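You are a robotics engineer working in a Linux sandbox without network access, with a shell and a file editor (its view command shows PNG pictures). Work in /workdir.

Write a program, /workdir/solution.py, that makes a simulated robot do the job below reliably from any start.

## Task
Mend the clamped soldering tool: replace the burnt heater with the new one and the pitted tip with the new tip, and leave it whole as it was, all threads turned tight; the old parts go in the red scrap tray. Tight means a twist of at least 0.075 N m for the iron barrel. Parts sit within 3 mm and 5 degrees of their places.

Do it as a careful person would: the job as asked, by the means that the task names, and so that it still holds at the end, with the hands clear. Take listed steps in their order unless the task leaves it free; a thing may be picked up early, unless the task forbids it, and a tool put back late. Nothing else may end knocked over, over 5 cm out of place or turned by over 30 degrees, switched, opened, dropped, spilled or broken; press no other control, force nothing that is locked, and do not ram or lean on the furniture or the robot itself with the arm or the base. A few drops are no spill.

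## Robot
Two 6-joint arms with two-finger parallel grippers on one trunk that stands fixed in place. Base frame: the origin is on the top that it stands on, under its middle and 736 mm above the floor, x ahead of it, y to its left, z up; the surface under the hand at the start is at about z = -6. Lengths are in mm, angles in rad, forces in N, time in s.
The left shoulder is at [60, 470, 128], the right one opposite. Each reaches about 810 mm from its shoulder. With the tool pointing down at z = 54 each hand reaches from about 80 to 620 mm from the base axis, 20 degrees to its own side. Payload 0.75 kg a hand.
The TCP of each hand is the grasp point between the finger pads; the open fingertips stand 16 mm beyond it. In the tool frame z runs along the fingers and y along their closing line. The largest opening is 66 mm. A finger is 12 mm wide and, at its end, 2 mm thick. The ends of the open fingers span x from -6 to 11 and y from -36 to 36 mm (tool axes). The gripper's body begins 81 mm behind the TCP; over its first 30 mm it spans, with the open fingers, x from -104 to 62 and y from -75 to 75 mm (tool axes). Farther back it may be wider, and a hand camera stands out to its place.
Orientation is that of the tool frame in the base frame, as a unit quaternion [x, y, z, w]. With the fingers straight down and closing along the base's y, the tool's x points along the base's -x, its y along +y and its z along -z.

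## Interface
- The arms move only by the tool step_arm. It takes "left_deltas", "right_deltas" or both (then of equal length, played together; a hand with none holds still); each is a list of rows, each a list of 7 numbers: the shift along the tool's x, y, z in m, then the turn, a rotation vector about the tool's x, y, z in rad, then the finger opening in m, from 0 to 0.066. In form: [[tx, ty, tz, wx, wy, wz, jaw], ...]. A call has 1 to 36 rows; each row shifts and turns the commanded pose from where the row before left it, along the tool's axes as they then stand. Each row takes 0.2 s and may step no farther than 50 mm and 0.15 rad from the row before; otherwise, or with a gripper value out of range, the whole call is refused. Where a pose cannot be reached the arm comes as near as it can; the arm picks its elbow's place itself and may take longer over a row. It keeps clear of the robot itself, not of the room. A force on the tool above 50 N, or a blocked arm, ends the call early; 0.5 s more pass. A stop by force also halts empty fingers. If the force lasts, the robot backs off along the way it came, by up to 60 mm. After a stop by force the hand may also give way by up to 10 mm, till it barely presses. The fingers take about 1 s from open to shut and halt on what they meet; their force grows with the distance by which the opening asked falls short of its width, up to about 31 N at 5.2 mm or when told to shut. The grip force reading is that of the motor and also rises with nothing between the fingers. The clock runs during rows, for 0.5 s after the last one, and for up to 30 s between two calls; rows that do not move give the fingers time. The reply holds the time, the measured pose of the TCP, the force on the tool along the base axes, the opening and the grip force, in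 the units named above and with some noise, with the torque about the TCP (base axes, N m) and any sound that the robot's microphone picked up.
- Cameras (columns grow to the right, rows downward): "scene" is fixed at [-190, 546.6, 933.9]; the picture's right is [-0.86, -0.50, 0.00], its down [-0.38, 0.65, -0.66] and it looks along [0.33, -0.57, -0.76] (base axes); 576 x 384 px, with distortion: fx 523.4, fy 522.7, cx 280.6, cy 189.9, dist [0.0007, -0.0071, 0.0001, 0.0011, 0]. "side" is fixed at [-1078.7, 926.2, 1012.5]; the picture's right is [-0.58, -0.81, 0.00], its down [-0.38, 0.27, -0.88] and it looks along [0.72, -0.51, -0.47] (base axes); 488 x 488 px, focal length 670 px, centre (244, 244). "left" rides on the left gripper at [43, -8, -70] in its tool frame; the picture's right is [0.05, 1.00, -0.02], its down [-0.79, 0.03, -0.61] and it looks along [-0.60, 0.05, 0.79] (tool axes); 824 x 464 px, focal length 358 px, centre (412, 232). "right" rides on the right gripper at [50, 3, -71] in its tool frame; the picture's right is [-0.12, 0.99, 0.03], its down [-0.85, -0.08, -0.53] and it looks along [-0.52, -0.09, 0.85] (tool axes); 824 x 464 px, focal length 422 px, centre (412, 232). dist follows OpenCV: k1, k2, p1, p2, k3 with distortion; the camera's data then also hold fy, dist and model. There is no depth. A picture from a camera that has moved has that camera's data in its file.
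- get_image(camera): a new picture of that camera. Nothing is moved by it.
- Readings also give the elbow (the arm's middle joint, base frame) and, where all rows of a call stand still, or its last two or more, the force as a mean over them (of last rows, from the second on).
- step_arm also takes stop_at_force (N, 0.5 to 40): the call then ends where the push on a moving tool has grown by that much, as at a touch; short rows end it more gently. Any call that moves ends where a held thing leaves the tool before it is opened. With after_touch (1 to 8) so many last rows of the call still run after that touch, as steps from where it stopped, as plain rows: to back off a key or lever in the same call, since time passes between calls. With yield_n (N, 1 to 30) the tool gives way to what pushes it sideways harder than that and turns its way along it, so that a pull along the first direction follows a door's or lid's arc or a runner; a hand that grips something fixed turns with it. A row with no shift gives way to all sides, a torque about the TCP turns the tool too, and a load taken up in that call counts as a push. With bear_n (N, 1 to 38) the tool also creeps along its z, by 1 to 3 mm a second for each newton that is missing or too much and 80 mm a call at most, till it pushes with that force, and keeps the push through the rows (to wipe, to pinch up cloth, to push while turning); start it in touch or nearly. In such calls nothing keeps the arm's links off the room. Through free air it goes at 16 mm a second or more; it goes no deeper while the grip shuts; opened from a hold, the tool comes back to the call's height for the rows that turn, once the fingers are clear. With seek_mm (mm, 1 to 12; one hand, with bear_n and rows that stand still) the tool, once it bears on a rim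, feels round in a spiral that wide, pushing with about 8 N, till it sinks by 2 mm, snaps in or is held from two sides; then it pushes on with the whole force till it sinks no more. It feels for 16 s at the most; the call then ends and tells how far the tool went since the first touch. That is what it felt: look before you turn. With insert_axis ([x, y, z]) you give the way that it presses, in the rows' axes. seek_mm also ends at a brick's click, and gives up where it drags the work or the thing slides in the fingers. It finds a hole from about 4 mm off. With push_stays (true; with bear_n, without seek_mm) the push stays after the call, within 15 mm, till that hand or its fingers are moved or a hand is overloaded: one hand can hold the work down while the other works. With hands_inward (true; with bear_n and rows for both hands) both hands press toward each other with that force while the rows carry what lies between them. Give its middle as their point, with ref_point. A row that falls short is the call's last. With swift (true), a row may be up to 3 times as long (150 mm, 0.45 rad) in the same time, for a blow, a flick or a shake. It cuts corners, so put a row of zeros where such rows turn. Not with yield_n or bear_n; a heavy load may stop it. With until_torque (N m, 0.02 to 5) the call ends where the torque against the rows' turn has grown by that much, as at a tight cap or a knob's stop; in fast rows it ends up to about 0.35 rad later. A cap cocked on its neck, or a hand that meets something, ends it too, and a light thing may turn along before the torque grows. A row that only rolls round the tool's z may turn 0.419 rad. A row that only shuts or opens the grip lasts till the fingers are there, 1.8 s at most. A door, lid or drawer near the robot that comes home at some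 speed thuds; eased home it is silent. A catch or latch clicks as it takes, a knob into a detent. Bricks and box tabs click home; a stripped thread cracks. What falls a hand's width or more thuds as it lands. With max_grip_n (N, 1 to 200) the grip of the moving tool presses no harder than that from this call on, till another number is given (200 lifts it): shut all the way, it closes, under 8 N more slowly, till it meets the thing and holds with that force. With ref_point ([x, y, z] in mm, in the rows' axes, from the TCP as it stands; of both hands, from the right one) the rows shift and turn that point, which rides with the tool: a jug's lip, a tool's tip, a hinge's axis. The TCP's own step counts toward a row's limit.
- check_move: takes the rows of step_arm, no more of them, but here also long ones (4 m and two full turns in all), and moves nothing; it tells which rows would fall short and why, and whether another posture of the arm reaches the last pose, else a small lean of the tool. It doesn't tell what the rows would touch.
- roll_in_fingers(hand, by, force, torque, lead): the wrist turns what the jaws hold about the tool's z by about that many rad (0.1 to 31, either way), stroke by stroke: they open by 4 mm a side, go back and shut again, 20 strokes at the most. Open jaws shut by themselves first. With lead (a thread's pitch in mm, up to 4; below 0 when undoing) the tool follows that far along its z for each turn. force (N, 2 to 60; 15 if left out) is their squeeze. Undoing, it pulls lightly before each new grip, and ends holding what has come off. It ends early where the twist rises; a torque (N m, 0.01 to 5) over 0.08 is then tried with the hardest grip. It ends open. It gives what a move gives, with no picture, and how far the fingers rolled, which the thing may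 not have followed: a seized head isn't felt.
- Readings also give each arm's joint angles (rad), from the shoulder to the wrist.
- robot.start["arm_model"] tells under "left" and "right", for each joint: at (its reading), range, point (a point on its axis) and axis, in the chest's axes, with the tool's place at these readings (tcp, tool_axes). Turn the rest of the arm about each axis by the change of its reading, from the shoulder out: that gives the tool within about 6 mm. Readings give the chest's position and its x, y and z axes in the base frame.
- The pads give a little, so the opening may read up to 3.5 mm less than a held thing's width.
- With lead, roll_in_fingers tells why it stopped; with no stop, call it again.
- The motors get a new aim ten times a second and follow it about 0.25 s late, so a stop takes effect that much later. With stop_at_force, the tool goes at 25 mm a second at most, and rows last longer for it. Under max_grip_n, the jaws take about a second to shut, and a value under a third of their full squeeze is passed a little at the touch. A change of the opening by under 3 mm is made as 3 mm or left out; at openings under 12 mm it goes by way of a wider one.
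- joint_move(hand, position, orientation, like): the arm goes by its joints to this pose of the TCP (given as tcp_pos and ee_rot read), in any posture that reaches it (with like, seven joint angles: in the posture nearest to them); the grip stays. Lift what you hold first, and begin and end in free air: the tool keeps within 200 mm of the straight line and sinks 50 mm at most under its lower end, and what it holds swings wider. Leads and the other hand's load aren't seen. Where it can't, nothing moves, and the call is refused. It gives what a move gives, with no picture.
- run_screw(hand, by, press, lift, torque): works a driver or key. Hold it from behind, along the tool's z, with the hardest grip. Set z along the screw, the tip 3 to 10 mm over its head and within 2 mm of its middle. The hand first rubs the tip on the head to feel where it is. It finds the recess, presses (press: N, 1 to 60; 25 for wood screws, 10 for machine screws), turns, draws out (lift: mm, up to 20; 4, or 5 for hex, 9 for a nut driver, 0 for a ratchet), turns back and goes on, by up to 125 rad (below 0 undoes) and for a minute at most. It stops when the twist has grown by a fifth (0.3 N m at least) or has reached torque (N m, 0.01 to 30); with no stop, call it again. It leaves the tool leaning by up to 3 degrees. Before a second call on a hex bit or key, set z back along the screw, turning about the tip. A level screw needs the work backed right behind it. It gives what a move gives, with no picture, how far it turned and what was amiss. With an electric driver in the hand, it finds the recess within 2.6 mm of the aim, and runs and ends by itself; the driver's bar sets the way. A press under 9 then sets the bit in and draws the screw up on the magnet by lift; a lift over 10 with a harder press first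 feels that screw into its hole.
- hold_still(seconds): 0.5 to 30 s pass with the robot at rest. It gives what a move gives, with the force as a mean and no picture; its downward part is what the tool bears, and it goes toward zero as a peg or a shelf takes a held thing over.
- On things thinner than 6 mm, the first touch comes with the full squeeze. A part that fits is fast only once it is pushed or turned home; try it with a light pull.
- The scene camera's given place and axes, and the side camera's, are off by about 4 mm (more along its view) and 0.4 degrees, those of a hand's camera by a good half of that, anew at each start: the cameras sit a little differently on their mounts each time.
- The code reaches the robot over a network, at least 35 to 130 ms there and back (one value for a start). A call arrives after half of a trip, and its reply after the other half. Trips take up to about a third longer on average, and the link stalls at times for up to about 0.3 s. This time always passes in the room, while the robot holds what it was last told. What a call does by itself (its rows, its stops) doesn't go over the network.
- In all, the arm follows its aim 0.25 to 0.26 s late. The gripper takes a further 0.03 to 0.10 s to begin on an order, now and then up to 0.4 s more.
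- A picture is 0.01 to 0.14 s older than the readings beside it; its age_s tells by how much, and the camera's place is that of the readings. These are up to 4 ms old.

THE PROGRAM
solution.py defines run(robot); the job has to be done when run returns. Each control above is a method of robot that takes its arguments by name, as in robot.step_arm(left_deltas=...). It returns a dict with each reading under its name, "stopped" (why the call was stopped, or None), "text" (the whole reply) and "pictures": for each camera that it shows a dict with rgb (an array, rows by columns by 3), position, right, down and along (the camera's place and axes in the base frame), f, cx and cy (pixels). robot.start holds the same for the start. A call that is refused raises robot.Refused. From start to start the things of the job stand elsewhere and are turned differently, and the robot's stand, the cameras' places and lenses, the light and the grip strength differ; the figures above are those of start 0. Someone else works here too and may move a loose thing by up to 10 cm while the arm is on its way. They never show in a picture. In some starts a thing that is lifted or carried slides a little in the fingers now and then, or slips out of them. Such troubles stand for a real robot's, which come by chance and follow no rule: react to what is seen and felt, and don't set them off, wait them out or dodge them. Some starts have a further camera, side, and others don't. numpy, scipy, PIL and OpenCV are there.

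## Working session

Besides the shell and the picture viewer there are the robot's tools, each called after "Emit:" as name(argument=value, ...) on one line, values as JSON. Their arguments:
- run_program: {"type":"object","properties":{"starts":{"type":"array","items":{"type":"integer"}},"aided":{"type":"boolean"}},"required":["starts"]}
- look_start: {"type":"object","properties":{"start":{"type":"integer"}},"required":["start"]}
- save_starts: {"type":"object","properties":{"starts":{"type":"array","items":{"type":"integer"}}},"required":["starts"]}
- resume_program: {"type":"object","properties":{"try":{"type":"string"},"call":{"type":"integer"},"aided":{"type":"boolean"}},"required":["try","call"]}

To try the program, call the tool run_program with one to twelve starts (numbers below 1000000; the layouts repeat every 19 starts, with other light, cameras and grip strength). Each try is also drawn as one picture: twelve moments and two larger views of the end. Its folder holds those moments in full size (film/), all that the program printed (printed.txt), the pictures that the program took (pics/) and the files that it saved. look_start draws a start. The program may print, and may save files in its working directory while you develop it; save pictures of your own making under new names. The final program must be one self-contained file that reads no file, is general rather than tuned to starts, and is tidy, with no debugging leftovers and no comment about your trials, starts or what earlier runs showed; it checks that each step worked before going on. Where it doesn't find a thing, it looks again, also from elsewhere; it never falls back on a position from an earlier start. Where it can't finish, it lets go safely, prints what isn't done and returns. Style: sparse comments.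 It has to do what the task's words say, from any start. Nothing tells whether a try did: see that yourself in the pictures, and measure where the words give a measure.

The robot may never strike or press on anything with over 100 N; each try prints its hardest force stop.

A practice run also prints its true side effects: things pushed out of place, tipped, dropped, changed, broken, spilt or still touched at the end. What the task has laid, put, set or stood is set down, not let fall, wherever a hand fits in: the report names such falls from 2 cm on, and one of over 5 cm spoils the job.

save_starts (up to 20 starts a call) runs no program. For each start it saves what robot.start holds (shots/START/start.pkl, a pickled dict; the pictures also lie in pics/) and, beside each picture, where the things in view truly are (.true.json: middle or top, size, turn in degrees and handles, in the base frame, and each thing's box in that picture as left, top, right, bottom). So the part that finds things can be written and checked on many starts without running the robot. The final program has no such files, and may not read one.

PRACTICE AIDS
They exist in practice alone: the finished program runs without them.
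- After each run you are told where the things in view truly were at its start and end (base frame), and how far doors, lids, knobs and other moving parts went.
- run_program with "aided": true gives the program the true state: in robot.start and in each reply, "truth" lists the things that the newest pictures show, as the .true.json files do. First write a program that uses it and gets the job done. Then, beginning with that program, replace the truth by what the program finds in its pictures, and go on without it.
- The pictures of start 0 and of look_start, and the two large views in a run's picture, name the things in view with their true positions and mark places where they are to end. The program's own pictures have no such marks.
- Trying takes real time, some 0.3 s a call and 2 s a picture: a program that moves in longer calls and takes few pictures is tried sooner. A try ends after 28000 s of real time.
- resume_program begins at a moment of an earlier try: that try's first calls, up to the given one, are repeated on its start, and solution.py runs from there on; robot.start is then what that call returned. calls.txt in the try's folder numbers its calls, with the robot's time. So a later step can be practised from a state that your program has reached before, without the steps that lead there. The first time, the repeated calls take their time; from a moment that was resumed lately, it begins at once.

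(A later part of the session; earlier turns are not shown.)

```bash
cd /workdir/dev && cat src/a_head.py src/b_view.py src/c_solid.py src/d_parts.py src/e_world.py
```

```text
"""Mend a clamped soldering iron: new heater, new tip, barrel tight, old parts in the scrap tray."""
import contextlib
import itertools
from collections import namedtuple

import cv2
import numpy as np
from scipy.spatial.transform import Rotation

UP = np.array([0.0, 0.0, 1.0])


class Trouble(Exception):
    """A step that could not be done."""


class Slipped(Exception):
    """A part has slipped from the fingers."""


def unit(v):
    v = np.asarray(v, float)
    return v / np.maximum(np.linalg.norm(v, axis=-1, keepdims=True), 1e-12)


def norm(v):
    return float(np.linalg.norm(v))


def level(v):
    return np.array([v[0], v[1], 0.0])


def heading(angle):
    return np.array([np.cos(angle), np.sin(angle), 0.0])


def bearing(v):
    return float(np.arctan2(v[1], v[0]))


def turn(vector):
    return cv2.Rodrigues(np.asarray(vector, float))[0]


def turn_vector(matrix):
    return Rotation.from_matrix(matrix).as_rotvec()


def swing(a, b):
    """The least rotation that takes direction a to direction b."""
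    c = np.cross(a, b)
    return turn(unit(c) * np.arctan2(norm(c), a @ b))


def lean(azimuth, tilt, roll=0.0):
    """Tool axes for fingers that point down, leaning by tilt toward azimuth."""
    z = np.sin(tilt) * heading(azimuth) - np.cos(tilt) * UP
    x = -np.cos(tilt) * heading(azimuth) - np.sin(tilt) * UP
    return np.column_stack([x, np.cross(z, x), z]) @ turn(roll * UP)


class View:
    """A picture with its camera; hidden marks the pixels that the own fingers cover."""

    def __init__(self, picture, place=None, axes=None):
        self.rgb = np.ascontiguousarray(picture["rgb"])
        self.smooth = cv2.GaussianBlur(self.rgb.astype(np.float32), (0, 0), 0.6)
        self.focal = np.array([picture["f"], picture.get("fy", picture["f"])], float)
        self.centre = np.array([picture["cx"], picture["cy"]], float) - 0.5
        self.dist = np.array(picture["dist"], float) if "dist" in picture else None
        self.place = np.array(picture["position"], float) if place is None else place
        self.axes = unit([picture[k] for k in ("right", "down", "along")]) if axes is None else axes
        self.hidden = np.zeros(self.rgb.shape[:2], np.uint8)
        self._edges = None

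    def project(self, points):
        local = (points - self.place) @ self.axes.T
        xy = local[..., :2] / np.maximum(local[..., 2:], 1.0)
        if self.dist is not None:
            k1, k2, p1, p2, k3 = self.dist
            x, y = xy[..., 0], xy[..., 1]
            r2 = np.minimum(x * x + y * y, 1.5)
            gain = 1 + r2 * (k1 + r2 * (k2 + r2 * k3))
            xy = np.stack([x * gain + 2 * p1 * x * y + p2 * (r2 + 2 * x * x),
                           y * gain + 2 * p2 * x * y + p1 * (r2 + 2 * y * y)], -1)
        return xy * self.focal + self.centre

    def uprights(self, doubt):
        return [unit(UP + by * self.axes[0]) for by in (-doubt, 0, doubt)]

    def lookup(self, image, uv, outside=0):
        u, v = np.moveaxis(np.round(np.clip(uv, -9, 9999)).astype(int), -1, 0)
        rows, columns = image.shape[:2]
        values = image[np.clip(v, 0, rows - 1), np.clip(u, 0, columns - 1)]
        inside = (u >= 2) & (v >= 2) & (u < columns - 2) & (v < rows - 2)
        return np.where(inside[..., None] if image.ndim == 3 else inside, values, outside)

    def shows(self, uv):
        return self.lookup(self.hidden, uv, 1) == 0

    def trace(self, points, tangents):
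        """Pixels of outline points, and the outline's normals there."""
        uv = self.project(points)
        along = unit(self.project(points + 0.05 * tangents) - uv)
        return uv, along[:, ::-1] * (1, -1)

    def nearest_edges(self, uv, normals, reach):
        """Offset along each normal to the likeliest edge, and that edge's clearness (0 to 1)."""
        steps = np.arange(-np.ceil(4 * reach) - 4, np.ceil(4 * reach) + 5) / 2
        along = normals[:, ::-1] * (1, -1)
        grid = (uv[None, :, None] + normals[None, :, None] * steps[:, None]
                + along[None, :, None] * np.array([-1.5, 0, 1.5])[:, None, None, None])
        grid = grid.reshape(-1, len(steps), 2).astype(np.float32)
        strips = cv2.remap(self.smooth, grid, None, cv2.INTER_CUBIC, borderMode=cv2.BORDER_REPLICATE)
        strips = strips.reshape(3, len(uv), len(steps), 3)
        mean = strips.mean(0)
        across = np.linalg.norm(mean[:, 2:] - mean[:, :-2], axis=2)
        askew = np.linalg.norm(strips[2] - strips[0], axis=2)[:, 2:-2] / 3
        before, at, after = across[:, :-2], across[:, 1:-1], across[:, 2:]
        shift = steps[2:-2] + 0.25 * np.clip((after - before) / np.maximum(2 * at - before - after, 1e-6), -1, 1)
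        strength = np.maximum(at - 2 * askew, 0) ** 2 * ((at >= before) & (at > after))
        clear = strength / (strength + (2.0 + 0.03 * mean[:, 2:-2].mean(2)) ** 2)
        best = np.argmax(clear * strength ** 0.1 * np.exp(-0.5 * (shift / reach) ** 2), 1)
        rows = np.arange(len(uv))
        return shift[rows, best], clear[rows, best]

    def edge_maps(self):
        """Half-size maps of how clear an edge is, for eight directions of its normal."""
        if self._edges is None:
            image = cv2.GaussianBlur(self.smooth, (0, 0), 0.7)
            gx, gy = cv2.Sobel(image, -1, 1, 0, scale=0.125), cv2.Sobel(image, -1, 0, 1, scale=0.125)
            xx, xy, yy = (gx * gx).sum(2), (gx * gy).sum(2), (gy * gy).sum(2)
            floor = (1.5 + 0.025 * image.mean(2)) ** 2
            self._edges = []
            for angle in np.arange(8) * np.pi / 8:
                c, s = float(np.cos(angle)), float(np.sin(angle))
                across = np.maximum(c * c * xx + 2 * c * s * xy + s * s * yy, 0)
                strength = np.maximum(np.sqrt(across) - 1.5 * np.sqrt(np.maximum(xx + yy - across, 0)), 0) ** 2
                clear = strength / (strength + floor)
                clear[self.hidden > 0] = 0.2
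                self._edges.append(cv2.blur(clear, (3, 3))[::2, ::2])
        return self._edges

    def slide(self, uv, normals, span):
        """How well an outline meets edges at each shift up to span pixels, in steps of two."""
        half = int(span / 2) + 1
        maps = self.edge_maps()
        rows, columns = maps[0].shape
        bins = np.round(np.arctan2(normals[:, 1], normals[:, 0]) * 8 / np.pi).astype(int) % 8
        total = np.zeros((2 * half + 1, 2 * half + 1), np.float32)
        for (u, v), k in zip(np.round(np.clip(uv, -9999, 9999) / 2).astype(int) - half, bins):
            u0, u1 = max(u, 0), min(u + 2 * half + 1, columns)
            v0, v1 = max(v, 0), min(v + 2 * half + 1, rows)
            if u0 < u1 and v0 < v1:
                total[v0 - v:v1 - v, u0 - u:u1 - u] += maps[k][v0:v1, u0:u1] - 0.2
        return total / max(len(uv), 1) + 0.2, 2 * np.arange(-half, half + 1)


class Novelty(View):
    """A view without the edges that an earlier one from the same place has as well."""

    def __init__(self, view, earlier):
        self.__dict__.update(vars(view), earlier=earlier)
        self._edges = [now * (1 - 0.7 * then) for now, then in zip(view.edge_maps(), earlier.edge_maps())]

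    def nearest_edges(self, uv, normals, reach):
        offsets, clear = super().nearest_edges(uv, normals, reach)
        apart, old = self.earlier.nearest_edges(uv + normals * offsets[:, None], normals, 0.8)
        return offsets, clear * (1 - 0.8 * old ** 2 * np.exp(-apart ** 2))


def fit_edges(views, outline, x, spread, reaches=(3.0, 2.0, 1.4, 1.0, 0.8)):
    """Fit the parameters x (expected: zero, within spread) of an outline to the edges in the views.

    outline(view, x) gives pixels, normals and visibility. Returns x, its covariance and the
    share of the visible outline that lies on edges.
    """
    x, spread = np.array(x, float), np.asarray(spread, float)
    for reach in reaches:
        info, pull = np.diag(spread ** -2), -x / spread ** 2
        hits = count = 0
        for view in views:
            uv, normals, seen = outline(view, x)
            seen = seen & view.shows(uv)
            if not seen.any():
                continue
            uv, normals = uv[seen], normals[seen]
            slopes = np.column_stack([((outline(view, x + step, False)[0][seen] - uv) * normals).sum(1) / step.max()
                                      for step in np.diag(spread * 1e-3)])
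            offsets, clear = view.nearest_edges(uv, normals, reach)
            weights = clear / (1 + (offsets / (0.7 * reach)) ** 2) ** 2 / max(reach, 0.8) ** 2
            info += slopes.T @ (slopes * weights[:, None])
            pull += slopes.T @ (weights * offsets)
            hits += (clear * np.exp(-0.5 * offsets ** 2)).sum()
            count += len(uv)
        x = x + np.linalg.solve(info, pull)
    return x, np.linalg.inv(info), hits / (count + 5)


class Solid:
    """A round part. Its profile lists (radius, height, sharp rim?) from below, in mm at size 1."""

    def __init__(self, profile, low=-np.inf, high=np.inf, pitch=1.0):
        self.profile = profile
        self.radii, self.heights = np.array(profile, float).T[:2]
        sides, rims = [], []
        for (r0, h0, _), (r1, h1, _) in zip(profile, profile[1:]):
            count = int((h1 - h0) / pitch)
            for t in (np.arange(1, count) / max(count, 1)):
                sides += [(r0 + t * (r1 - r0), h0 + t * (h1 - h0), (r1 - r0) / (h1 - h0), s) for s in (-1, 1)]
        for r, h, sharp in profile:
            count = 2 * max(int(np.pi * r / pitch * 1.3), 1)
            rims += [(r, h, 2 * np.pi * i / count) for i in range(count) if sharp]
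        self.sides = np.array([s for s in sides if low <= s[1] <= high]).reshape(-1, 4)
        self.rims = np.array([s for s in rims if low <= s[1] <= high]).reshape(-1, 3)
        self.middle, self.lowest = float(self.sides[:, 1].mean()), max(low, self.heights[0])
        self.beyond = np.array([(np.median(self.sides[:, 0]), end + way * by, 0, side) for by in range(4, 18, 3)
                                for end, way in zip(self.heights[[0, -1]], (-1, 1)) for side in (-1, 1)])

    def contour(self, eye, foot, axis, size, swell=0.0):
        """Points and tangents of the outline as seen from eye, and which of them exist."""
        height = (eye - foot) @ axis
        out = eye - foot - height * axis
        front = unit(out)
        side = np.cross(axis, front)
        r, h, slope, sign = self.sides.T
        cosine = (r * size + slope * (height - h * size)) / max(norm(out), 1e-6)
        angles = np.r_[sign * np.arccos(np.clip(cosine, -1, 1)), self.rims[:, 2]][:, None]
        spokes = np.cos(angles) * front + np.sin(angles) * side
        r, h = np.r_[r, self.rims[:, 0]][:, None], np.r_[h, self.rims[:, 1]][:, None]
        points = foot + size * ((r + swell) * spokes + h * axis)
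        tangents = np.cos(angles) * side - np.sin(angles) * front
        tangents[:len(slope)] = unit(axis + slope[:, None] * spokes[:len(slope)])
        valid = np.abs((unit(points - eye) * tangents).sum(1)) < 0.96
        valid[:len(slope)] = np.abs(cosine) < 0.95
        return points, tangents, valid

    def covers(self, eye, points, foot, axis, size, margin):
        """Which points the solid hides from eye."""
        steps = np.geomspace(0.5, 70, 28)[:, None, None]
        local = (points + unit(eye - points) * steps - foot) / size
        h = local @ axis
        r = np.sqrt(np.maximum((local ** 2).sum(-1) - h ** 2, 0))
        return (r < np.interp(h, self.heights, self.radii, -9, -9) + margin).any(0)


class Sighting:
    """Where a solid was seen: its foot and axis, and how well it matched (0 to 1)."""

    def __init__(self, solid, foot, axis, size, match=0.0):
        self.solid, self.foot, self.axis, self.size, self.match = solid, foot, axis, size, match
        self.cov = None

    def at(self, height):
        return self.foot + self.axis * height * self.size

    def moved(self, x, basis):
        """Shifted by x[:3] and tipped about its middle by x[3:5]."""
        axis = unit(self.axis + x[3:5] @ basis)
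        middle = self.at(self.solid.middle) + x[:3]
        return Sighting(self.solid, middle - axis * self.solid.middle * self.size, axis, self.size)

    def outline(self, view, screens=None, swell=0.0):
        pose = (self.foot, self.axis, self.size)
        points, tangents, seen = self.solid.contour(view.place, *pose, swell)
        if screens is not None:
            seen &= ~self.solid.covers(view.place, points, *pose, swell - 0.15)
            for other in screens:
                seen &= ~other.solid.covers(view.place, points, other.foot, other.axis, other.size, 0.3)
        return (*view.trace(points, tangents), seen)

    def showing(self, view, screens):
        uv, _, seen = self.outline(view, screens)
        return int((seen & view.shows(uv)).sum())

    def rating(self, view, screens, ends):
        """The match, less for what is out of sight and, by the weight ends, for sides that run on like a cord's."""
        uv, _, facing = self.outline(view, screens)
        r, h, _, sign = self.solid.beyond.T[..., None]
        points = self.at(h) + r * sign * self.size * unit(np.cross(self.axis, view.place - self.foot))
        running_on = view.nearest_edges(*view.trace(points, self.axis), 1.5)[1].mean()
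        return self.match * min(1.0, 1.25 * view.shows(uv[facing]).sum() / (facing.sum() + 1)) - ends * running_on


def locate(view, guess, shift, tilt, screens=(), depth=None, tries=5):
    """Find a solid in a view, about shift mm (depth mm along the view) and tilt rad from a guess."""
    middle = guess.at(guess.solid.middle)
    distance = norm(middle - view.place)
    sight = unit(middle - view.place)
    across = unit(np.cross(sight, guess.axis))
    basis = np.array([across, np.cross(guess.axis, across)])
    frame = np.array([across, np.cross(across, sight), sight])
    spread = np.array([shift, shift, depth or shift, tilt, tilt, 0.05 + 0.0003 * distance])

    def posed(x):
        return guess.moved(np.r_[x[:3] @ frame, x[3:5]], basis)

    def outline(view, x, full=True):
        return posed(x).outline(view, screens if full else None, x[5])

    per_mm = view.focal[0] / distance
    half_length = max(np.ptp(guess.solid.sides[:, 1]) * per_mm / 2, 10.0)
    to_pixels = (view.project(middle + frame[:2]) - view.project(middle)).T
    if abs(np.linalg.det(to_pixels)) < 1e-3 or not view.shows(outline(view, np.zeros(6))[0]).any():
        return Sighting(guess.solid, guess.foot, guess.axis, guess.size)

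    def ladder(limit, step):
        return step * np.arange(-round(limit / step), round(limit / step) + 1)

    candidates = []
    for lean_by in ladder(2.2 * tilt, 3 / half_length):
        for deeper in ladder(2.2 * spread[2], 5 * distance / half_length):
            x = np.array([0, 0, deeper, lean_by, 0.0, 0.0])
            uv, normals, seen = outline(view, x)
            scores, steps = view.slide(uv[seen], normals[seen], 2.6 * shift * per_mm)
            moves = np.stack(np.meshgrid(steps, steps), -1) @ np.linalg.inv(to_pixels).T * (1 + deeper / distance)
            scores = scores - 0.006 * ((moves ** 2).sum(-1) / shift ** 2 + ((x / spread) ** 2).sum())
            peaks = np.argwhere(scores >= cv2.dilate(scores, np.ones((5, 5))))
            for i, j in sorted(peaks, key=lambda p: -scores[p[0], p[1]])[:3]:
                candidates.append((scores[i, j], np.r_[moves[i, j], x[2:]]))
    best = None
    for _, x in sorted(candidates, key=lambda c: -c[0])[:tries]:
        x, cov, match = fit_edges([view], outline, x, spread)
        merit = match - 0.008 * ((x / spread) ** 2).sum()
        if best is None or merit > best[0]:
            best = merit, x, match, cov[:5, :5]
    found = posed(best[1])
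    found.match, found.cov = best[2:]
    return found


def search(view, solid, middles, axes, size, shift, tilt, depth, screens=(), tries=4, ends=0.0):
    """Find a solid whose middle is near one of many places, and whose axis is near one of several."""
    maps, middles = np.array(view.edge_maps()), middles[view.shows(view.project(middles))]
    sides = solid.sides[::2 * (len(solid.sides) // 90) + 1]
    r, h, _, sign = (np.vstack([sides, solid.beyond]) - (0, solid.middle, 0, 0)).T
    weights = np.r_[np.full(len(sides), 1 / len(sides)), np.full(len(solid.beyond), -ends / len(solid.beyond))]
    scores = np.zeros((len(axes), len(middles)))
    for score, axis in zip(scores, axes):
        side = unit(np.cross(axis, view.place - middles))[:, None]
        uv = view.project(middles[:, None] + size * (h[:, None] * axis + (r * sign)[:, None] * side))
        along = view.project(middles + axis) - view.project(middles)
        bins = np.round(np.arctan2(along[:, 1], along[:, 0]) * 8 / np.pi + 4).astype(int) % 8
        for k in set(bins):
            score[bins == k] = view.lookup(maps[k], uv[bins == k] / 2, 0.1) @ weights
    best = Sighting(solid, np.zeros(3), UP, size)
    for _ in range(tries if len(middles) else 0):
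        i, j = np.unravel_index(scores.argmax(), scores.shape)
        guess = Sighting(solid, middles[j] - axes[i] * solid.middle * size, axes[i], size)
        seen = locate(view, guess, shift, tilt, screens, depth, 2)
        seen.match = seen.rating(view, screens, ends)
        best = max(best, seen, key=lambda sighting: sighting.match)
        scores[np.ix_(np.dot(axes, axes[i]) > 0, np.linalg.norm(middles - middles[j], axis=1) < 3 * shift)] = -1
    return best


def finger_outline(opening):
    """Points and tangents, in the tool frame, along the edges of both fingers."""
    points, tangents = [], []
    for a, b, count in (((8.3, -0.14, 15.3), (-1.5, -0.14, 15.4), 10),
                        ((-1.5, -0.14, 15.3), (-21.6, 5.47, -40), 30),
                        ((8.3, 2.0, 15.3), (15.4, 17.37, -20), 24)):
        for side in (-1, 1):
            start, end = (np.array([a, b]) + (0, opening / 2, 0)) * (1, side, 1)
            points.append(start + np.linspace(0.12, 0.88, count)[:, None] * (end - start))
            tangents.append(np.tile(unit(end - start), (count, 1)))
    return np.vstack(points), np.vstack(tangents)


def fit_mount(pictures, openings, place, axes):
    """Correct a hand camera's place and axes (tool frame) by where it sees its own fingers."""
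    views = {View(picture, place, axes): finger_outline(opening) for picture, opening in zip(pictures, openings)}

    def outline(view, x, full=True):
        points, tangents = views[view]
        spin = turn(x[3:])
        return (*view.trace((points - x[:3] - place) @ spin + place, tangents @ spin), np.ones(len(points), bool))

    fits = []
    for view in views:
        for deeper in (-5, -2.5, 0, 2.5, 5):
            x = np.r_[axes[2] * deeper, 0, 0, 0]
            scores, steps = view.slide(*outline(view, x)[:2], 40)
            i, j = np.unravel_index(scores.argmax(), scores.shape)
            x[:3] -= (axes[0] * steps[j] + axes[1] * steps[i]) * 85 / view.focal[0]
            fits.append(fit_edges(views, outline, x, [2.5] * 3 + [0.004] * 3, (8, 5, 3, 2, 1.4, 1, 1)))
    x, _, match = max(fits, key=lambda fit: fit[2])
    return place + x[:3], axes @ turn(x[3:]).T, match


def finger_mask(view, position, axes, opening, sides=(-1, 1)):
    """Mark the pixels that the fingers of a hand at this pose cover."""
    blade = [(9, -0.2, 16), (9, 2.6, 16), (-2.2, -0.2, 16), (-2.2, 2.6, 16), (-29, 7.3, -60), (-29, 36, -60),
             (24.5, 7.3, -60), (24.5, 36, -60)]
    loop = [(x, y, z) for x, z in ((17, -30), (23.5, -40), (27, -47), (27, -55), (22, -62)) for y in (6.5, 38)]
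    for side in sides:
        for corners in (blade, loop):
            points = position + ((np.array(corners) + (0, opening / 2, 0)) * (1, side, 1)) @ axes.T
            hull = cv2.convexHull(np.clip(view.project(points), -9999, 9999).astype(np.int32))
            cv2.fillConvexPoly(view.hidden, hull, 1)


# Heights count from the handle's shoulder, with each part in its place.
HANDLE = [(11.25, -44, 0), (11.25, -23, 0), (10.03, -22.9, 0), (10.25, -12.8, 0), (13.0, -5.5, 0), (13.0, 0, 1)]
THREAD = [(8.35, 0, 0), (8.35, 9, 0), (6.8, 10.6, 0)]
PIN = [(2.0, 1, 1), (2.5, 2, 0), (2.5, 10.6, 0)]
COLLAR = [(5.75, 10.6, 1), (5.75, 21.45, 1), (2.1, 22.6, 0)]
ROD = [(2.1, 72.4, 0), (1.4, 73.3, 1)]
TIP = [(3.35, 46.9, 1), (3.35, 75, 0), (2.55, 76.2, 0), (2.55, 82.6, 0), (0.44, 94.4, 1)]
BARREL = [(12.81, 0, 1), (12.81, 23.35, 0), (11.19, 28.0, 1), (5.3, 28.0, 1), (5.3, 76.5, 0), (4.06, 79, 1)]
WHOLE = Solid(HANDLE + [(12.81, 0, 0)] + BARREL[1:] + [(2.7, 79, 1)] + TIP[3:])
HEATER = Solid(PIN + COLLAR + ROD, low=10.6)
BARE = Solid(HANDLE + THREAD)
SHOULDER_HEIGHT = 150.0
TIGHT = 0.075


class World:
    """A Kalman filter over the arms' reading errors, the parts' size and the things' places."""

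    def __init__(self):
        self.x, self.cov, self.slots = np.zeros(0), np.zeros((0, 0)), {}

    def put(self, name, value, spread):
        value = np.atleast_1d(value)
        if name not in self.slots:
            self.slots[name] = slice(len(self.x), len(self.x) + len(value))
            self.x, self.cov = np.r_[self.x, value], np.pad(self.cov, (0, len(value)))
        slot = self.slots[name]
        self.x[slot], self.cov[slot], self.cov[:, slot] = value, 0, 0
        self.blur(name, spread)

    def blur(self, name, spread):
        slot = self.slots[name]
        self.cov[slot, slot] += np.eye(slot.stop - slot.start) * np.square(spread)

    def __getitem__(self, name):
        return self.x[self.slots[name]].copy()

    @property
    def size(self):
        return float(self["size"][0])

    def slopes(self, function):
        x, columns = self.x, []
        value = function()
        for step in np.eye(len(x)) * 1e-5:
            self.x = x + step
            columns.append((function() - value) / 1e-5)
        self.x = x
        return value, np.column_stack(columns)

    def spread(self, function):
        slopes = self.slopes(function)[1]
        return np.sqrt(np.diag(slopes @ self.cov @ slopes.T))

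    def surprise(self, misfit, noise):
        value, slopes = self.slopes(misfit)
        return float(value @ np.linalg.solve(slopes @ self.cov @ slopes.T + noise, value))

    def learn(self, misfit, noise):
        """Move the estimates so that misfit() comes within its noise (a covariance) of zero."""
        prior = self.x
        for _ in range(3):
            value, slopes = self.slopes(misfit)
            gain = self.cov @ slopes.T @ np.linalg.inv(slopes @ self.cov @ slopes.T + noise)
            self.x = prior - gain @ (value + slopes @ (prior - self.x))
        self.cov = self.cov - gain @ slopes @ self.cov
        self.cov = (self.cov + self.cov.T) / 2


class Thing:
    """A round part whose middle and axis the filter follows, in the room or in a hand."""

    def __init__(self, world, name, solid, grip=None, depth=0):
        """It is gripped at the height grip, and is free of its seat once it has been lifted by depth."""
        self.world, self.name, self.solid, self.pivot = world, name, solid, solid.middle
        self.low, self.high = solid.heights[[0, -1]]
        self.holder, self.grip, self.depth = None, grip, depth

    def put(self, foot, spread, tilt, axis=UP, holder=None):
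        middle, self.holder = foot + axis * self.pivot * self.world.size, holder
        if holder:
            position, tool = holder.pose()
            middle, axis = (middle - position) @ tool, axis @ tool
        self.world.put(self.name, np.r_[middle, axis], 0.0)
        self.blur(spread, tilt)

    def blur(self, spread, tilt):
        self.world.blur(self.name, np.r_[np.ones(3) * spread, np.ones(3) * tilt])

    def guess(self):
        middle, axis = self.world[self.name].reshape(2, 3)
        if self.holder:
            position, tool = self.holder.pose()
            middle, axis = position + tool @ middle, tool @ axis
        axis, size = unit(axis), self.world.size
        return Sighting(self.solid, middle - axis * self.pivot * size, axis, size)

    def at(self, height):
        return self.guess().at(height)


class Chain:
    """The six turning joints of an arm."""

    JOINTS = [0, 1, 3, 4, 5, 6]

    def __init__(self, model, chest):
        self.at, self.limits, self.points, axes = (np.array(model[k], float)[self.JOINTS]
                                                   for k in ("at", "range", "point", "axis"))
        self.axes, self.points, self.tcp = unit(axes), self.points + chest, np.array(model["tcp"]) + chest
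        self.tool = Rotation.from_matrix(np.array(model["tool_axes"]).T).as_matrix()

    def links(self, q):
        spin, shift, points, axes = np.eye(3), np.zeros(3), [], []
        for point, axis, angle in zip(self.points, self.axes, q - self.at):
            points.append(spin @ point + shift)
            axes.append(spin @ axis)
            spin = spin @ turn(axis * angle)
            shift = points[-1] - spin @ point
        return spin @ self.tcp + shift, spin @ self.tool, np.array(points), np.array(axes)

    def pose(self, q):
        return self.links(q)[:2]

    def jacobian(self, q, point=np.zeros(3)):
        position, tool, points, axes = self.links(q)
        return np.vstack([np.cross(axes, position + tool @ point - points).T, axes.T])

    def solve(self, position, tool, q, limits=(-9, 9)):
        """Joint angles near q for a pose, and by how many mm they miss it."""
        weights = np.repeat([1.0, 200.0], 3)
        for _ in range(40):
            now, axes, points, spins = self.links(q)
            error = np.r_[position - now, cv2.Rodrigues(tool @ axes.T)[0][:, 0]] * weights
            if norm(error) < 0.01:
                break
            jacobian = np.vstack([np.cross(spins, now - points).T, spins.T]) * weights[:, None]
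            step = np.linalg.solve(jacobian.T @ jacobian + 4 * np.eye(6), jacobian.T @ error)
            q = np.clip(q + step * min(1.0, 0.4 / np.abs(step).max()), *limits)
        return q, norm(error)
```

```bash
cd /workdir/dev && cat src/n_job.py
```

```text
class Handling(Bench):
    """Taking parts up and setting them down."""

    def seat(self, part, rise=0.5):
        """Expect a part in its place on the iron, where it can lean a little."""
        part.put(self.iron.at(0), 30, 0.03)
        self.world.learn(lambda: part.at(7) - self.iron.at(7), np.diag([0.3, 0.3, rise]) ** 2)
        self.forget(part)
        self.stack.append(part)

    def rise(self, part):
        return float((part.at(0) - self.iron.at(0))[2])

    def approach(self, arm, things, height, tool, jaw, backs=(90, 35)):
        """Bring the open fingers round the last of these things, looking on the way."""
        part, arm.jaw = things[-1], 66.0
        for back in backs:
            arm.move(part.at(height) - tool @ (PINCH + UP * back), tool)
            if part not in self.observe(arm, things):
                return False
            arm.jaw = jaw
        arm.move(part.at(height) - tool @ PINCH, tool, 8)
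        for _ in range(3):
            self.observe(arm, things)
            before = arm.pose()[0]
            if arm.settle(part.at(height), tool, (0.9, 1.5, 0.02), PINCH, tries=5) and norm(arm.pose()[0] - before) < 3:
                break
        return True

    def back_off(self, arm, jaw, back=70):
        position, tool = arm.pose()
        arm.release(jaw)
        arm.move(position - tool[:, 2] * back, tool, 12)

    def seize(self, arm, part):
        """Grip a part; tells whether the opening fits it."""
        guess = part.guess()
        arm.grip(0, max_grip_n=200)
        note("seize", part.name, arm.opening)  # dev
        position, tool = arm.pose()
        height = (position + tool @ PINCH - guess.foot) @ guess.axis / guess.size
        width = 2 * guess.size * np.interp(height - 5, part.solid.heights, part.solid.radii)
        if not 0.8 * width - 1.2 < arm.opening < width + 1.5:
            return False
        part.put(guess.foot, 0.7, 0.015, guess.axis, arm)
        arm.load, arm.width = part, arm.opening
        if part in self.lying:
            part.blur(3.0, 0.08)
            self.world.learn(lambda: np.array([arm.held_point(h)[1] for h in (0, 80)]), 0.2 * np.eye(2))
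        return True

    def draw_out(self, arm, depth, clear):
        part, (position, tool) = arm.load, arm.pose()
        if not arm.drive(position + UP * depth, tool, 32):
            return False
        self.forget(part)
        part.solid = Solid(part.solid.profile)
        arm.move(position + UP * clear, tool, 10)
        self.check_hold(arm)
        self.home(arm)
        return True

    def check_hold(self, arm):
        """See how the load lies in the fingers now: it may have slid or swung."""
        part, view = arm.load, arm.look()
        part.blur((0.5, 0.2, 0.5), (0.015, 0.005, 0.015))
        if arm.sight(part, view, self.stack):
            return True
        (position, tool), guess, screens = arm.pose(), part.guess(), [thing.guess() for thing in self.stack]
        pinch = position + tool @ PINCH
        poses = [(guess.at(by), guess.axis) for by in (-18, -12, -6, 6, 12)]
        poses += [(pinch + spin @ (guess.foot - pinch), spin @ guess.axis)
                  for spin in (turn(tool[:, 1] * by) for by in np.arange(-5, 6) * 0.16)]
        best = max((locate(view, Sighting(part.solid, *pose, guess.size), 3, 0.05, screens, tries=3) for pose in poses),
                   key=lambda seen: seen.match)
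        note("swung", best.match, best.axis @ tool, view=view, seen=[best])  # dev
        if best.match < 0.55 or best.showing(view, screens) < PLAIN:
            return False
        part.put(best.foot, 2.0, 0.05, best.axis, arm)
        return arm.sight(part, view, self.stack)

    def watch(self, arm, height, worker=(), dip=0.0):
        """Put a hand where its camera sees the iron, clear of the worker's poses and from another side."""
        place, facing, azimuth = self.iron.at(height), worker[0][1][:, 1] if worker else UP, self.facing(arm)
        poses = [(0.2 * back - 12 * abs(heading(azimuth + by) @ facing) + 4 * abs(by),
                  place + (UP * dip - heading(azimuth + by)) * back, lean(azimuth + by, 0.8 - dip))
                 for by in (-0.4, -0.2, 0, 0.2, 0.4) for back in (80, 110, 140, 170)]
        hands = [hand_balls(*pose, 30) + (0, 0, 0, 8) for pose in worker]
        arm.jaw = 66.0
        arm.move(*self.choose(arm, poses, np.vstack([self.obstacles(arm)] + hands), 66))
        self.observe(arm, self.stack)
        if self.other(arm).load:
            arm.backdrops[self.other(arm).load] = arm.look()

    def carry(self, arm, end, tool, pace=20):
        """Bring the load's lower end to a place, with the load upright."""
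        tool = arm.upright(tool)
        arm.move(end - tool @ arm.held_point(arm.load.low), tool, pace)

    def pull(self, arm, part):
        """Take the top part off the iron."""
        for side in (0, 0.4, -0.4, 0):
            tool = self.stance(arm, part.at(part.grip), 0.9, self.stack, side=side)
            if self.approach(arm, self.stack, part.grip, tool, 40) and self.seize(arm, part):
                if self.draw_out(arm, part.depth, 50):
                    return arm
            self.back_off(arm, 40)
            self.seat(part, 3)
        raise Trouble(f"the {part.name} does not come out")

    def fetch(self, part):
        """Take a spare from its block."""
        parts = [part] + [self.tip] * (part is not self.tip)
        for attempt, side in enumerate((0, 0.5, -0.5, 0)):
            arm, found = self.find_spares(parts, attempt)
            if found:
                tool = self.stance(arm, part.at(part.grip), 0.5, [part], side=side)
                if self.approach(arm, [t for t in parts[::-1] if t in self.standing], part.grip, tool, 30):
                    if self.seize(arm, part) and self.draw_out(arm, part.depth, 80):
                        return arm
                self.back_off(arm, 30)
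                self.forget(part)
            self.home(arm)
        raise Trouble(f"the {part.name} could not be taken")

    def fetch_barrel(self):
        """Take the barrel from the table, wherever it stands by now."""
        part, place = self.barrel, self.barrel.at(0)
        for attempt in range(4):
            arm = self.nearest(place)
            if attempt:
                self.find(part, self.look_round(arm, place + UP * 65, 0.2 * attempt - 0.4), place, 130)
            if part in self.standing:
                place = part.at(0)
                tool = self.stance(arm, part.at(part.grip), 0.0, [part], jaw=50)
                if self.approach(arm, [part], part.grip, tool, 50, (110, 70, 30)):
                    if self.seize(arm, part) and self.draw_out(arm, 0, 100):
                        return arm
                self.back_off(arm, 55, 95)
                self.forget(part)
            self.home(arm)
        raise Trouble("the barrel could not be taken")

    def pinch(self, arm, part, height, tool):
        """Take a lying part with the fingertips."""
        arm.jaw = 66.0
        arm.move(level(part.at(height)) + UP * self.iron.at(140)[2], lean(bearing(-tool[:, 0]), 0))
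        for _ in range(3):
            for above in (90, 50, 25):
                arm.move(part.at(height) + UP * above - tool @ FINGERTIPS, tool, 15)
                seen = self.observe(arm, [part])
                arm.jaw = 30.0
            if not seen:
                break
            arm.settle(part.at(height) + UP * 18, tool, (1.5, 4, 0.03), FINGERTIPS, tries=4)
            arm.touch_down(38)
            arm.relax()
            if self.seize(arm, part) and self.draw_out(arm, 0, 260):
                return True
            arm.release(50)
        arm.move(arm.pose()[0] + UP * 240, lean(bearing(-tool[:, 0]), 0))
        self.home(arm)
        return False

    def pick_up(self, arms, part):
        """Take a lying part so that it can be held upright; if there is no room for that, lay it elsewhere first."""
        height = min(max(part.grip, 45), 66)
        for _ in range(4):
            azimuth = bearing(part.guess().axis)
            grips = [(arm, by, tilt) for arm in arms for by in (0, np.pi) for tilt in (-0.6, -0.3, 0, 0.3, 0.6)]
            costs = {(arm, by, tilt): self.cost(arm, part.at(height) + UP * 12, lean(azimuth + by, tilt),
                                                self.obstacles(arm), 30) for arm, by, tilt in grips}
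            arm, by, tilt = min(grips, key=lambda grip: costs[grip] + (25 + abs(grip[2])) * (grip[1:] != (0, -0.6)))
            note("pick", arm.name, by, tilt, costs[arm, by, tilt])  # dev
            if costs[arm, by, tilt] > 60:
                break
            if not self.pinch(arm, part, height, lean(azimuth + by, tilt)):
                self.find_lost(part)
            elif (by, tilt) == (0, -0.6):
                return arm
            else:
                spot = self.free_spot(arm)
                poses = [(0, spot + UP * 15, lean(bearing(spot - arm.base) + side, tilt)) for side in (-1.5, 1.5)]
                self.lay(arm, spot, self.choose(arm, poses, self.obstacles(arm))[1])
                self.find_lost(part)
            if part not in self.lying:
                break
        raise Trouble(f"the {part.name} could not be picked up")

    def tip_shows(self, eye):
        view, heater = eye.look(self.other(eye)), self.stack[1].guess()
        tipped, bare = (locate(view, Sighting(Solid(profile, 10.6, 66), heater.foot, heater.axis, heater.size), 2, 0.02)
                        for profile in (COLLAR + [(2.1, 46.9, 0)] + TIP, COLLAR + ROD))
        note("tipped", tipped.match, bare.match, view=view, seen=[tipped])  # dev
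        return tipped.match > bare.match

    def find_lost(self, part):
        """Find a part that has slipped: back on the iron, or standing or lying about."""
        self.forget(part)
        place = level(part.at(part.pivot)) + UP * self.table
        if norm(level(place - self.iron.at(0))) < 25:
            eye = self.nearest(place)
            self.watch(eye, 60)
            self.seat(part, 8)
            there = eye.sight(part, screens=self.stack[:-1], least=0.6)
            there = there and (part not in (self.tip, self.old_tip) or self.tip_shows(eye))
            self.home(eye)
            if there:
                return
            self.forget(part)
        top = place + UP * BLOCK.top * (norm(level(place - self.block.middle)) < 70)
        for spot in [place] + [place + 190 * heading(np.pi * i / 3) for i in range(6)]:
            ways = [(spot, 130, False)] + [(top, 50, True), (top, 70, False)] * (spot is place)
            for arm in self.by_reach(spot):
                if 200 < norm(spot - arm.base) < 600:
                    views = self.look_round(arm, spot + UP * 40)
                    self.home(arm)
                    if any(self.find(part, views, *way, self.standing + self.lying) for way in ways):
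                        return
        raise Trouble(f"the {part.name} has slipped and is not to be seen")

    def after_slip(self):
        arm = max(self.arms, key=lambda arm: arm.load is not None)
        part = self.lost = arm.load
        arm.load = None
        self.forget(part)
        part.put(part.at(part.pivot) - UP * part.pivot, 20, 0.01)
        arm.grip(0)
        if arm.opening > 1:
            arm.touch_down(60)
        self.back_off(arm, 50, 100)
        self.home(arm)
        self.home(self.other(arm))

    def park(self, arm):
        """Stand the barrel on the table; tells whether it is seen standing there."""
        part, spot = arm.load, self.free_spot(arm)
        tool = self.stance(arm, spot + UP * 35, arm.slant())
        self.carry(arm, spot + UP * 90, tool, 30)
        self.check_hold(arm)
        self.carry(arm, spot + UP * 12, tool, 12)
        arm.touch_down(32)
        part.put(part.at(0), 2.0, 0.002)
        self.standing.append(part)
        self.back_off(arm, 55, 95)
        stands = arm.sight(part)
        self.home(arm)
        return stands

    def lay(self, arm, spot, tool):
        """Lower a thin part until it touches, as flat as the hand can hold it, and let go."""
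        part = arm.load
        self.check_hold(arm)
        middle = tool @ arm.held_point((part.low + part.high) / 2)
        lowest = min((tool @ point)[2] for point in (arm.held_point(part.low), arm.held_point(part.high), UP * 14))
        position = spot - level(middle) - UP * lowest
        arm.move(position + UP * 45, tool, 20)
        arm.move(position + UP * 12, tool, 10)
        arm.touch_down(24)
        arm.move(arm.pose()[0] + UP * 2, tool)
        part.put(spot - UP * part.pivot, 10, 0.01)
        self.back_off(arm, arm.opening + 14, 100)

    def over_tray(self, arm):
        for afresh in (False, True, True):
            self.tray = self.find_patch(TRAY, afresh)
            for _ in range(4):
                middle, views = self.tray.middle, []
                tool = self.stance(arm, middle + UP * 12, -0.25)
                for by in (70, -40, 15):
                    poses = [(0.2 * less, middle + UP * 160 - unit(level(tool[:, 0])) * (by - less), tool)
                             for less in (0, 25, 50)]
                    arm.move(*self.choose(arm, poses, self.obstacles(arm)), 30)
                    views.append(arm.look_past_load())
                self.tray = Chart(views, middle, 240, 3).patch(TRAY, middle, 130)
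                note("tray", self.tray, view=views[-1])  # dev
                if self.tray.match < 0.3:
                    break
                if norm(self.tray.middle - middle) < 20:
                    return level(self.tray.middle) + UP * (self.table + TRAY.top), tool
            self.home(arm)
        raise Trouble("the scrap tray is not to be seen")

    def in_tray(self, part):
        if not (self.tray and part in self.lying):
            return False
        way = part.at(part.pivot) - self.tray.middle
        return abs(way @ self.tray.along) < TRAY.length / 2 and abs(np.cross(way, self.tray.along)[2]) < TRAY.width / 2

    def let_go(self):
        """Set down what is still held, and take the hands away."""
        for arm in sorted(self.arms, key=lambda arm: arm.load is not None):
            try:
                position, tool = arm.pose()
                if not arm.load:
                    self.back_off(arm, 60, 100 * (position[2] < 280))
                elif not arm.drive(level(position) + UP * max(position[2], self.iron.at(135)[2]), tool, 12, 15):
                    self.back_off(arm, 50, 100)
                self.home(arm)
                if arm.load is self.barrel:
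                    self.park(arm)
                elif arm.load:
                    spot = self.free_spot(arm)
                    self.lay(arm, spot, self.stance(arm, spot + UP * 12, -0.25))
                    self.home(arm)
            except Slipped:
                self.after_slip()
```

```bash
cd /workdir/dev && cat src/o_repair.py
```

```text
class Repair(Handling):
    def survey(self, arm):
        """Sight the iron and the load with both hands' cameras; tells how many of them saw the load."""
        part = arm.load
        held = self.check_hold(arm)
        across, own = (self.observe(eye, self.stack + [part]) for eye in (self.other(arm), arm))
        note("offset", part.at(part.low) - self.iron.at(0), np.degrees(part.guess().axis[:2]), [len(across), len(own)])  # dev
        return (part in across) + (held or part in own)

    def align(self, arm, mouth, tool, within):
        """Bring the load's lower end just over a height on the iron's top part."""
        part = arm.load
        for _ in range(6):
            if not self.survey(arm):
                return False
            before = part.at(part.low)
            done = arm.settle(self.stack[-1].at(mouth), arm.upright(tool), (within, 2.5, 0.03),
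                              arm.held_point(part.low), 4.5)
            if done and norm(part.at(part.low) - before) < 1 + within:
                break
        return True

    def over_iron(self, arm):
        """Tool axes about which the hand can turn the barrel clear of the mast, and axes with which
        its camera looks across the view of the other hand, which comes to watch."""
        def pose(roll, height=25):
            return self.iron.at(height), lean(self.facing(arm), 0, roll)

        def room(poses):
            return min(25, *(gap(hand_balls(*each, 40), MAST) for each in poses))

        eye, stroke, heights = self.other(arm), np.linspace(-1.5, 1.5, 16), (25, 80, 130)
        middle = max(np.arange(-11, 12) / 10, key=lambda roll: room(map(pose, roll + stroke)) - abs(roll))
        across = max(middle + stroke, key=lambda roll: room(pose(roll, height) for height in heights)
                     - 15 * abs(np.cos(self.facing(arm) - roll - self.facing(eye))))
        self.watch(eye, 70, [pose(across, height) for height in heights] + [pose(middle + by) for by in stroke[::3]])
        return pose(middle)[1], pose(across)[1]

    def regrip(self, arm, tool, roll, force):
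        arm.release(40)
        arm.roll(turn_vector(arm.pose()[1].T @ tool)[2] + roll)
        arm.settle(self.iron.at(20), tool @ turn(UP * roll), (0.9, 2.5, 0.02), PINCH)
        arm.grip(0, max_grip_n=force)

    def lift_off(self, arm, tool):
        """Lift the barrel in stages and centre it each time, since rubbing on the tip would drag that along."""
        self.carry(arm, self.iron.at(18), arm.pose()[1], 4)
        for attempt in range(4):
            for rise in (40, 36, 42) if attempt else (18, 31, 44):
                self.carry(arm, self.iron.at(rise), tool, 20 if rise == 18 else 8)
                for _ in range(2):
                    self.survey(arm)
                    arm.settle(self.iron.at(62), arm.upright(tool), (0.5, 3, 0.02), arm.held_point(62 - rise))
            self.carry(arm, self.iron.at(72), tool, 5)
            self.survey(arm)
            if self.tip_shows(self.other(arm)):
                return self.carry(arm, self.iron.at(108), tool, 8)
        raise Trouble("the tip sticks in the barrel")

    def comes_off(self, arm):
        """Try the barrel with a light pull. The fingers may slide on it, so it has to be seen to rise."""
        position, axes = arm.pose()
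        if not arm.drive(position + UP * 7, axes, 4, 3):
            return False
        self.barrel.put(self.iron.at(9), (1.0, 1.0, 4.0), 0.02, holder=arm)
        seen = [self.observe(eye, self.stack + [self.barrel]) for eye in (self.other(arm), arm)]
        note("loose", self.rise(self.barrel), [len(s) for s in seen], arm.wrench[2])  # dev
        return self.barrel in seen[0] + seen[1] and self.rise(self.barrel) > 8 * self.world.size

    def unscrew(self):
        arm = self.nearest(self.iron.at(0))
        tool, across = self.over_iron(arm)
        things = self.stack[:0:-1] + [self.iron]
        if not any(self.approach(arm, things, 20, tool, 50, (back, 70, 30)) for back in (112, 130, 100)):
            raise Trouble("lost sight of the iron")
        self.forget(self.barrel)
        loosened = self.iron.solid is BARE
        if not loosened:
            self.iron.solid = BARE
            self.seat(self.old_heater)
            self.seat(self.old_tip)
        for stroke in range(20):
            self.regrip(arm, tool, 1.5, 200)
            arm.roll(-3.0)
            if (loosened or stroke >= 5) and self.comes_off(arm):
                break
        else:
            raise Trouble("the barrel does not come off")
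        note("strokes", stroke + 1)  # dev
        arm.load, arm.width = self.barrel, arm.opening
        self.lift_off(arm, across)
        self.survey(arm)
        self.home(self.other(arm))
        self.carry(arm, self.iron.at(112), across)
        self.carry(arm, self.iron.at(115) - heading(self.facing(arm)) * 60, across)
        self.home(arm)
        return arm

    def take(self, part, arms):
        """Take a part from wherever it is, if possible with one of these arms; gives the arm that holds it."""
        if part in self.lying:
            return self.pick_up(arms, part)
        if part is self.barrel:
            return self.unscrew() if self.iron.solid is WHOLE or part in self.stack else self.fetch_barrel()
        return self.pull(arms[0], part) if part in self.stack else self.fetch(part)

    def remove_barrel(self):
        if self.barrel not in self.standing and not self.park(self.take(self.barrel, self.arms)):
            self.lost = self.barrel
        return not self.lost

    def scrap(self, part, aside):
        if self.in_tray(part):
            return True
        arm = self.take(part, [self.nearest(self.tray.middle)])
        spot, tool = self.over_tray(arm)
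        self.lay(arm, spot + tool[:, 1] * aside, tool)
        for side, reach in ((0, 80), (0.3, 160)):
            views = self.look_round(arm, spot + UP * 25, side)
            if self.find(part, views, spot, reach, False, self.lying):
                break
        else:
            print(f"The {part.name} was laid in the tray, but cannot be made out in or near it.")
        self.home(arm)
        self.tray = Chart(views, self.tray.middle, 240, 3).patch(TRAY, spot, 130)
        note("scrapped", self.in_tray(part), part.at(part.pivot) - self.tray.middle, self.tray.match)  # dev
        return self.in_tray(part) or part not in self.lying

    def insert(self, arm, mouth, tool, most):
        """Lower the load into or over the top of what stands on the iron; tells whether it went home."""
        part, seat = arm.load, self.stack[-1]
        self.carry(arm, seat.at(mouth) + UP * 11, tool, 10)
        if not self.align(arm, mouth, tool, 0.5):
            return False
        for _ in range(3):
            depth = (part.at(part.low) - seat.at(mouth - 5))[2]
            if depth < 2 or arm.sink(depth) < 1:
                break
        witnesses = self.survey(arm)
        if norm(level(part.at(mouth) - seat.at(mouth))) > 3 or norm(level(part.at(part.low) - seat.at(mouth))) > 1.8:
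            return False
        position, tool = arm.pose()
        if self.rise(part) > 15:
            arm.drive(position - UP * 8, tool, most)
        tool = arm.upright(tool)
        arm.drive(self.iron.at(part.low - 4) - tool @ arm.held_point(part.low), tool, most)
        return witnesses + self.survey(arm) >= 3 and self.rise(part) < 2

    def offer(self, arm, mouth, most):
        """Try to put the load in its place, with the two cameras looking from other sides each time."""
        part, eye, lift = arm.load, self.other(arm), mouth - arm.load.low
        crosswise = np.copysign(1, np.sin(self.facing(eye) - self.facing(arm)))
        for side, dip in ((0.4, 0), (0, 0.35), (0.6, 0.15), (0.2, 0.5), (0, 0)):
            tool = self.stance(arm, self.iron.at(part.grip + lift), arm.slant(), self.stack, 30, side * crosswise)
            ready = self.iron.at(mouth + 25) - 40 * unit(level(tool[:, 2]))
            self.watch(eye, mouth, [(self.iron.at(part.grip + by), tool) for by in (0, lift + 20)], dip)
            self.carry(arm, ready, tool)
            self.survey(arm)
            for _ in range(3):
                if self.insert(arm, mouth, tool, most):
                    return tool
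                position, axes = arm.pose()
                arm.drive(position + UP * (lift + 10 - self.rise(part)), axes, 32)
                for nudged in self.stack[1:]:
                    self.seat(nudged)
            self.carry(arm, self.iron.at(mouth + 25), tool, 8)
            self.carry(arm, ready, tool)
            self.home(arm)
        raise Trouble(f"the {part.name} does not go in")

    def fit(self, part, mouth, most):
        if part in self.stack and self.rise(part) < 2:
            return True
        arm = self.take(part, self.by_reach(self.iron.at(0)))
        tool = self.offer(arm, mouth, most)
        arm.relax()
        arm.settle(self.iron.at(part.grip), arm.upright(tool), (1.0, 4, 0.04), arm.held_point(part.grip), tries=4)
        self.seat(part, 2)
        self.back_off(arm, 30)
        seen = [self.observe(eye, self.stack) for eye in self.arms]
        note("fitted", self.rise(part), np.degrees(part.guess().axis[:2]), [len(s) for s in seen]); self.robot.tell("new")  # dev
        self.home(arm)
        self.home(self.other(arm))
        if part not in seen[0] + seen[1]:
            self.lost = part
        return not self.lost and self.rise(part) < 2

    def lower_barrel(self, arm, tool):
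        """Lead the mouth of the barrel's sleeve down the tip; tells whether the barrel came down on the thread."""
        part, catches, nudge = self.barrel, 0, np.zeros(3)
        self.carry(arm, self.tip.at(104), tool, 10)
        if not self.align(arm, 96, tool, 1.2):
            return False
        for _ in range(20):
            upright = arm.upright(tool)
            goal = max([-2] + [stage for stage in (22, 40, 54, 72) if stage < self.rise(part) / self.world.size - 7])
            guide = self.tip if goal > 30 else self.iron
            free = arm.drive(guide.at(goal + 28) + nudge - upright @ arm.held_point(28), upright, 4, 6)
            catches = 0 if free else catches + 1
            if not self.survey(arm) or catches > 7:
                return False
            rise = self.rise(part) / self.world.size
            if rise < 7.5:
                return True
            if catches:
                position, axes = arm.pose()
                arm.move(position + UP * 4, axes, 3)
                self.survey(arm)
                rise += 4
            guide = self.tip if rise > 45 else self.iron
            nudge = heading(2.4 * catches) * min(0.4 * catches, 1.3) * (catches > 1)
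            arm.settle(guide.at(rise + 28) + nudge, arm.upright(tool), (0.6, 2.5, 0.025), arm.held_point(28))
        return False

    def put_on_barrel(self):
        arm = self.take(self.barrel, self.arms)
        if arm.opening < 15 or abs(arm.slant()) > 0.25:
            self.park(arm)
            arm = self.fetch_barrel()
        tool, across = self.over_iron(arm)
        self.carry(arm, self.tip.at(108) - 60 * heading(self.facing(arm)), across)
        self.survey(arm)
        for _ in range(3):
            if self.lower_barrel(arm, across):
                return arm, tool
            position, axes = arm.pose()
            arm.move(position + UP * (self.tip.at(108) - self.barrel.at(0))[2], axes, 5)
        raise Trouble("the barrel does not go over the tip")

    def tighten(self, arm):
        """Turn on in small steps; tells whether the twist rose well over what is asked, friction allowed for."""
        twists = []
        for _ in range(50):
            arm.roll(0.012)
            twists.append(arm.wrench[5])
            if len(twists) > 2 and min(twists[-2:]) > 2.4 * TIGHT:
                note("twist", np.array(twists))  # dev
                return True
        note("twist", np.array(twists))  # dev
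        return np.median(twists[-15:]) > 1.8 * TIGHT

    def screw(self):
        arm, tool = self.put_on_barrel()
        eye, part = self.other(arm), self.barrel
        self.seat(part, 4)
        for _ in range(4):
            for _ in range(8):
                self.regrip(arm, tool, -1.5, 18)
                if arm.roll(3.0, 0.25, until_torque=0.12):
                    break
                note("stroke", arm.wrench)  # dev
            self.regrip(arm, tool, -0.3, 200)
            tight = self.tighten(arm)
            arm.grip(50)
            arm.move(self.iron.at(125), tool, 10)
            self.seat(part, 4)
            down = len(self.observe(eye, [self.iron, part])) == 2 and self.rise(part) < 1.2
            note("gap", self.rise(part), tight, down); self.robot.tell("barrel")  # dev
            if tight and down:
                self.home(arm)
                self.home(eye)
                return True
            arm.move(self.iron.at(20) - tool @ PINCH, tool, 10)
            if tight:
                self.regrip(arm, tool, 1.5, 200)
                arm.roll(-3.0)
        raise Trouble("the barrel does not turn down tight")

    def do(self, step, *arguments):
        """Repeat a step until it is seen to have worked."""
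        for _ in range(5):
            if self.lost:
                part, self.lost = self.lost, None
                self.find_lost(part)
            try:
                if step(*arguments):
                    return
            except Slipped:
                note("SLIPPED")  # dev
                self.after_slip()
        raise Trouble("it failed five times over")


def run(robot):
    robot = Spy(robot)  # dev
    job = Repair(robot)
    robot.arms = {a.name: a for a in job.arms}  # dev
    steps = [("taking off the barrel", job.remove_barrel),
             ("scrapping the pitted tip", job.scrap, job.old_tip, 18),
             ("scrapping the burnt heater", job.scrap, job.old_heater, -12),
             ("fitting the new heater", job.fit, job.heater, 10.6, 28),
             ("fitting the new tip", job.fit, job.tip, 73.3, 4),
             ("screwing on the barrel", job.screw)]
    try:
        job.take_stock()
        while steps:
            job.do(*steps[0][1:])
            note("STEP", steps[0][0]); robot.tell("")  # dev
            steps.pop(0)
        print("The iron is mended.")
    except (Trouble, robot.Refused) as trouble:
        note("TROUBLE", trouble)  # dev
        print(f"Not done: {', '.join(step[0] for step in steps)} ({trouble}).")
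        with contextlib.suppress(Trouble, robot.Refused):
            job.let_go()
```

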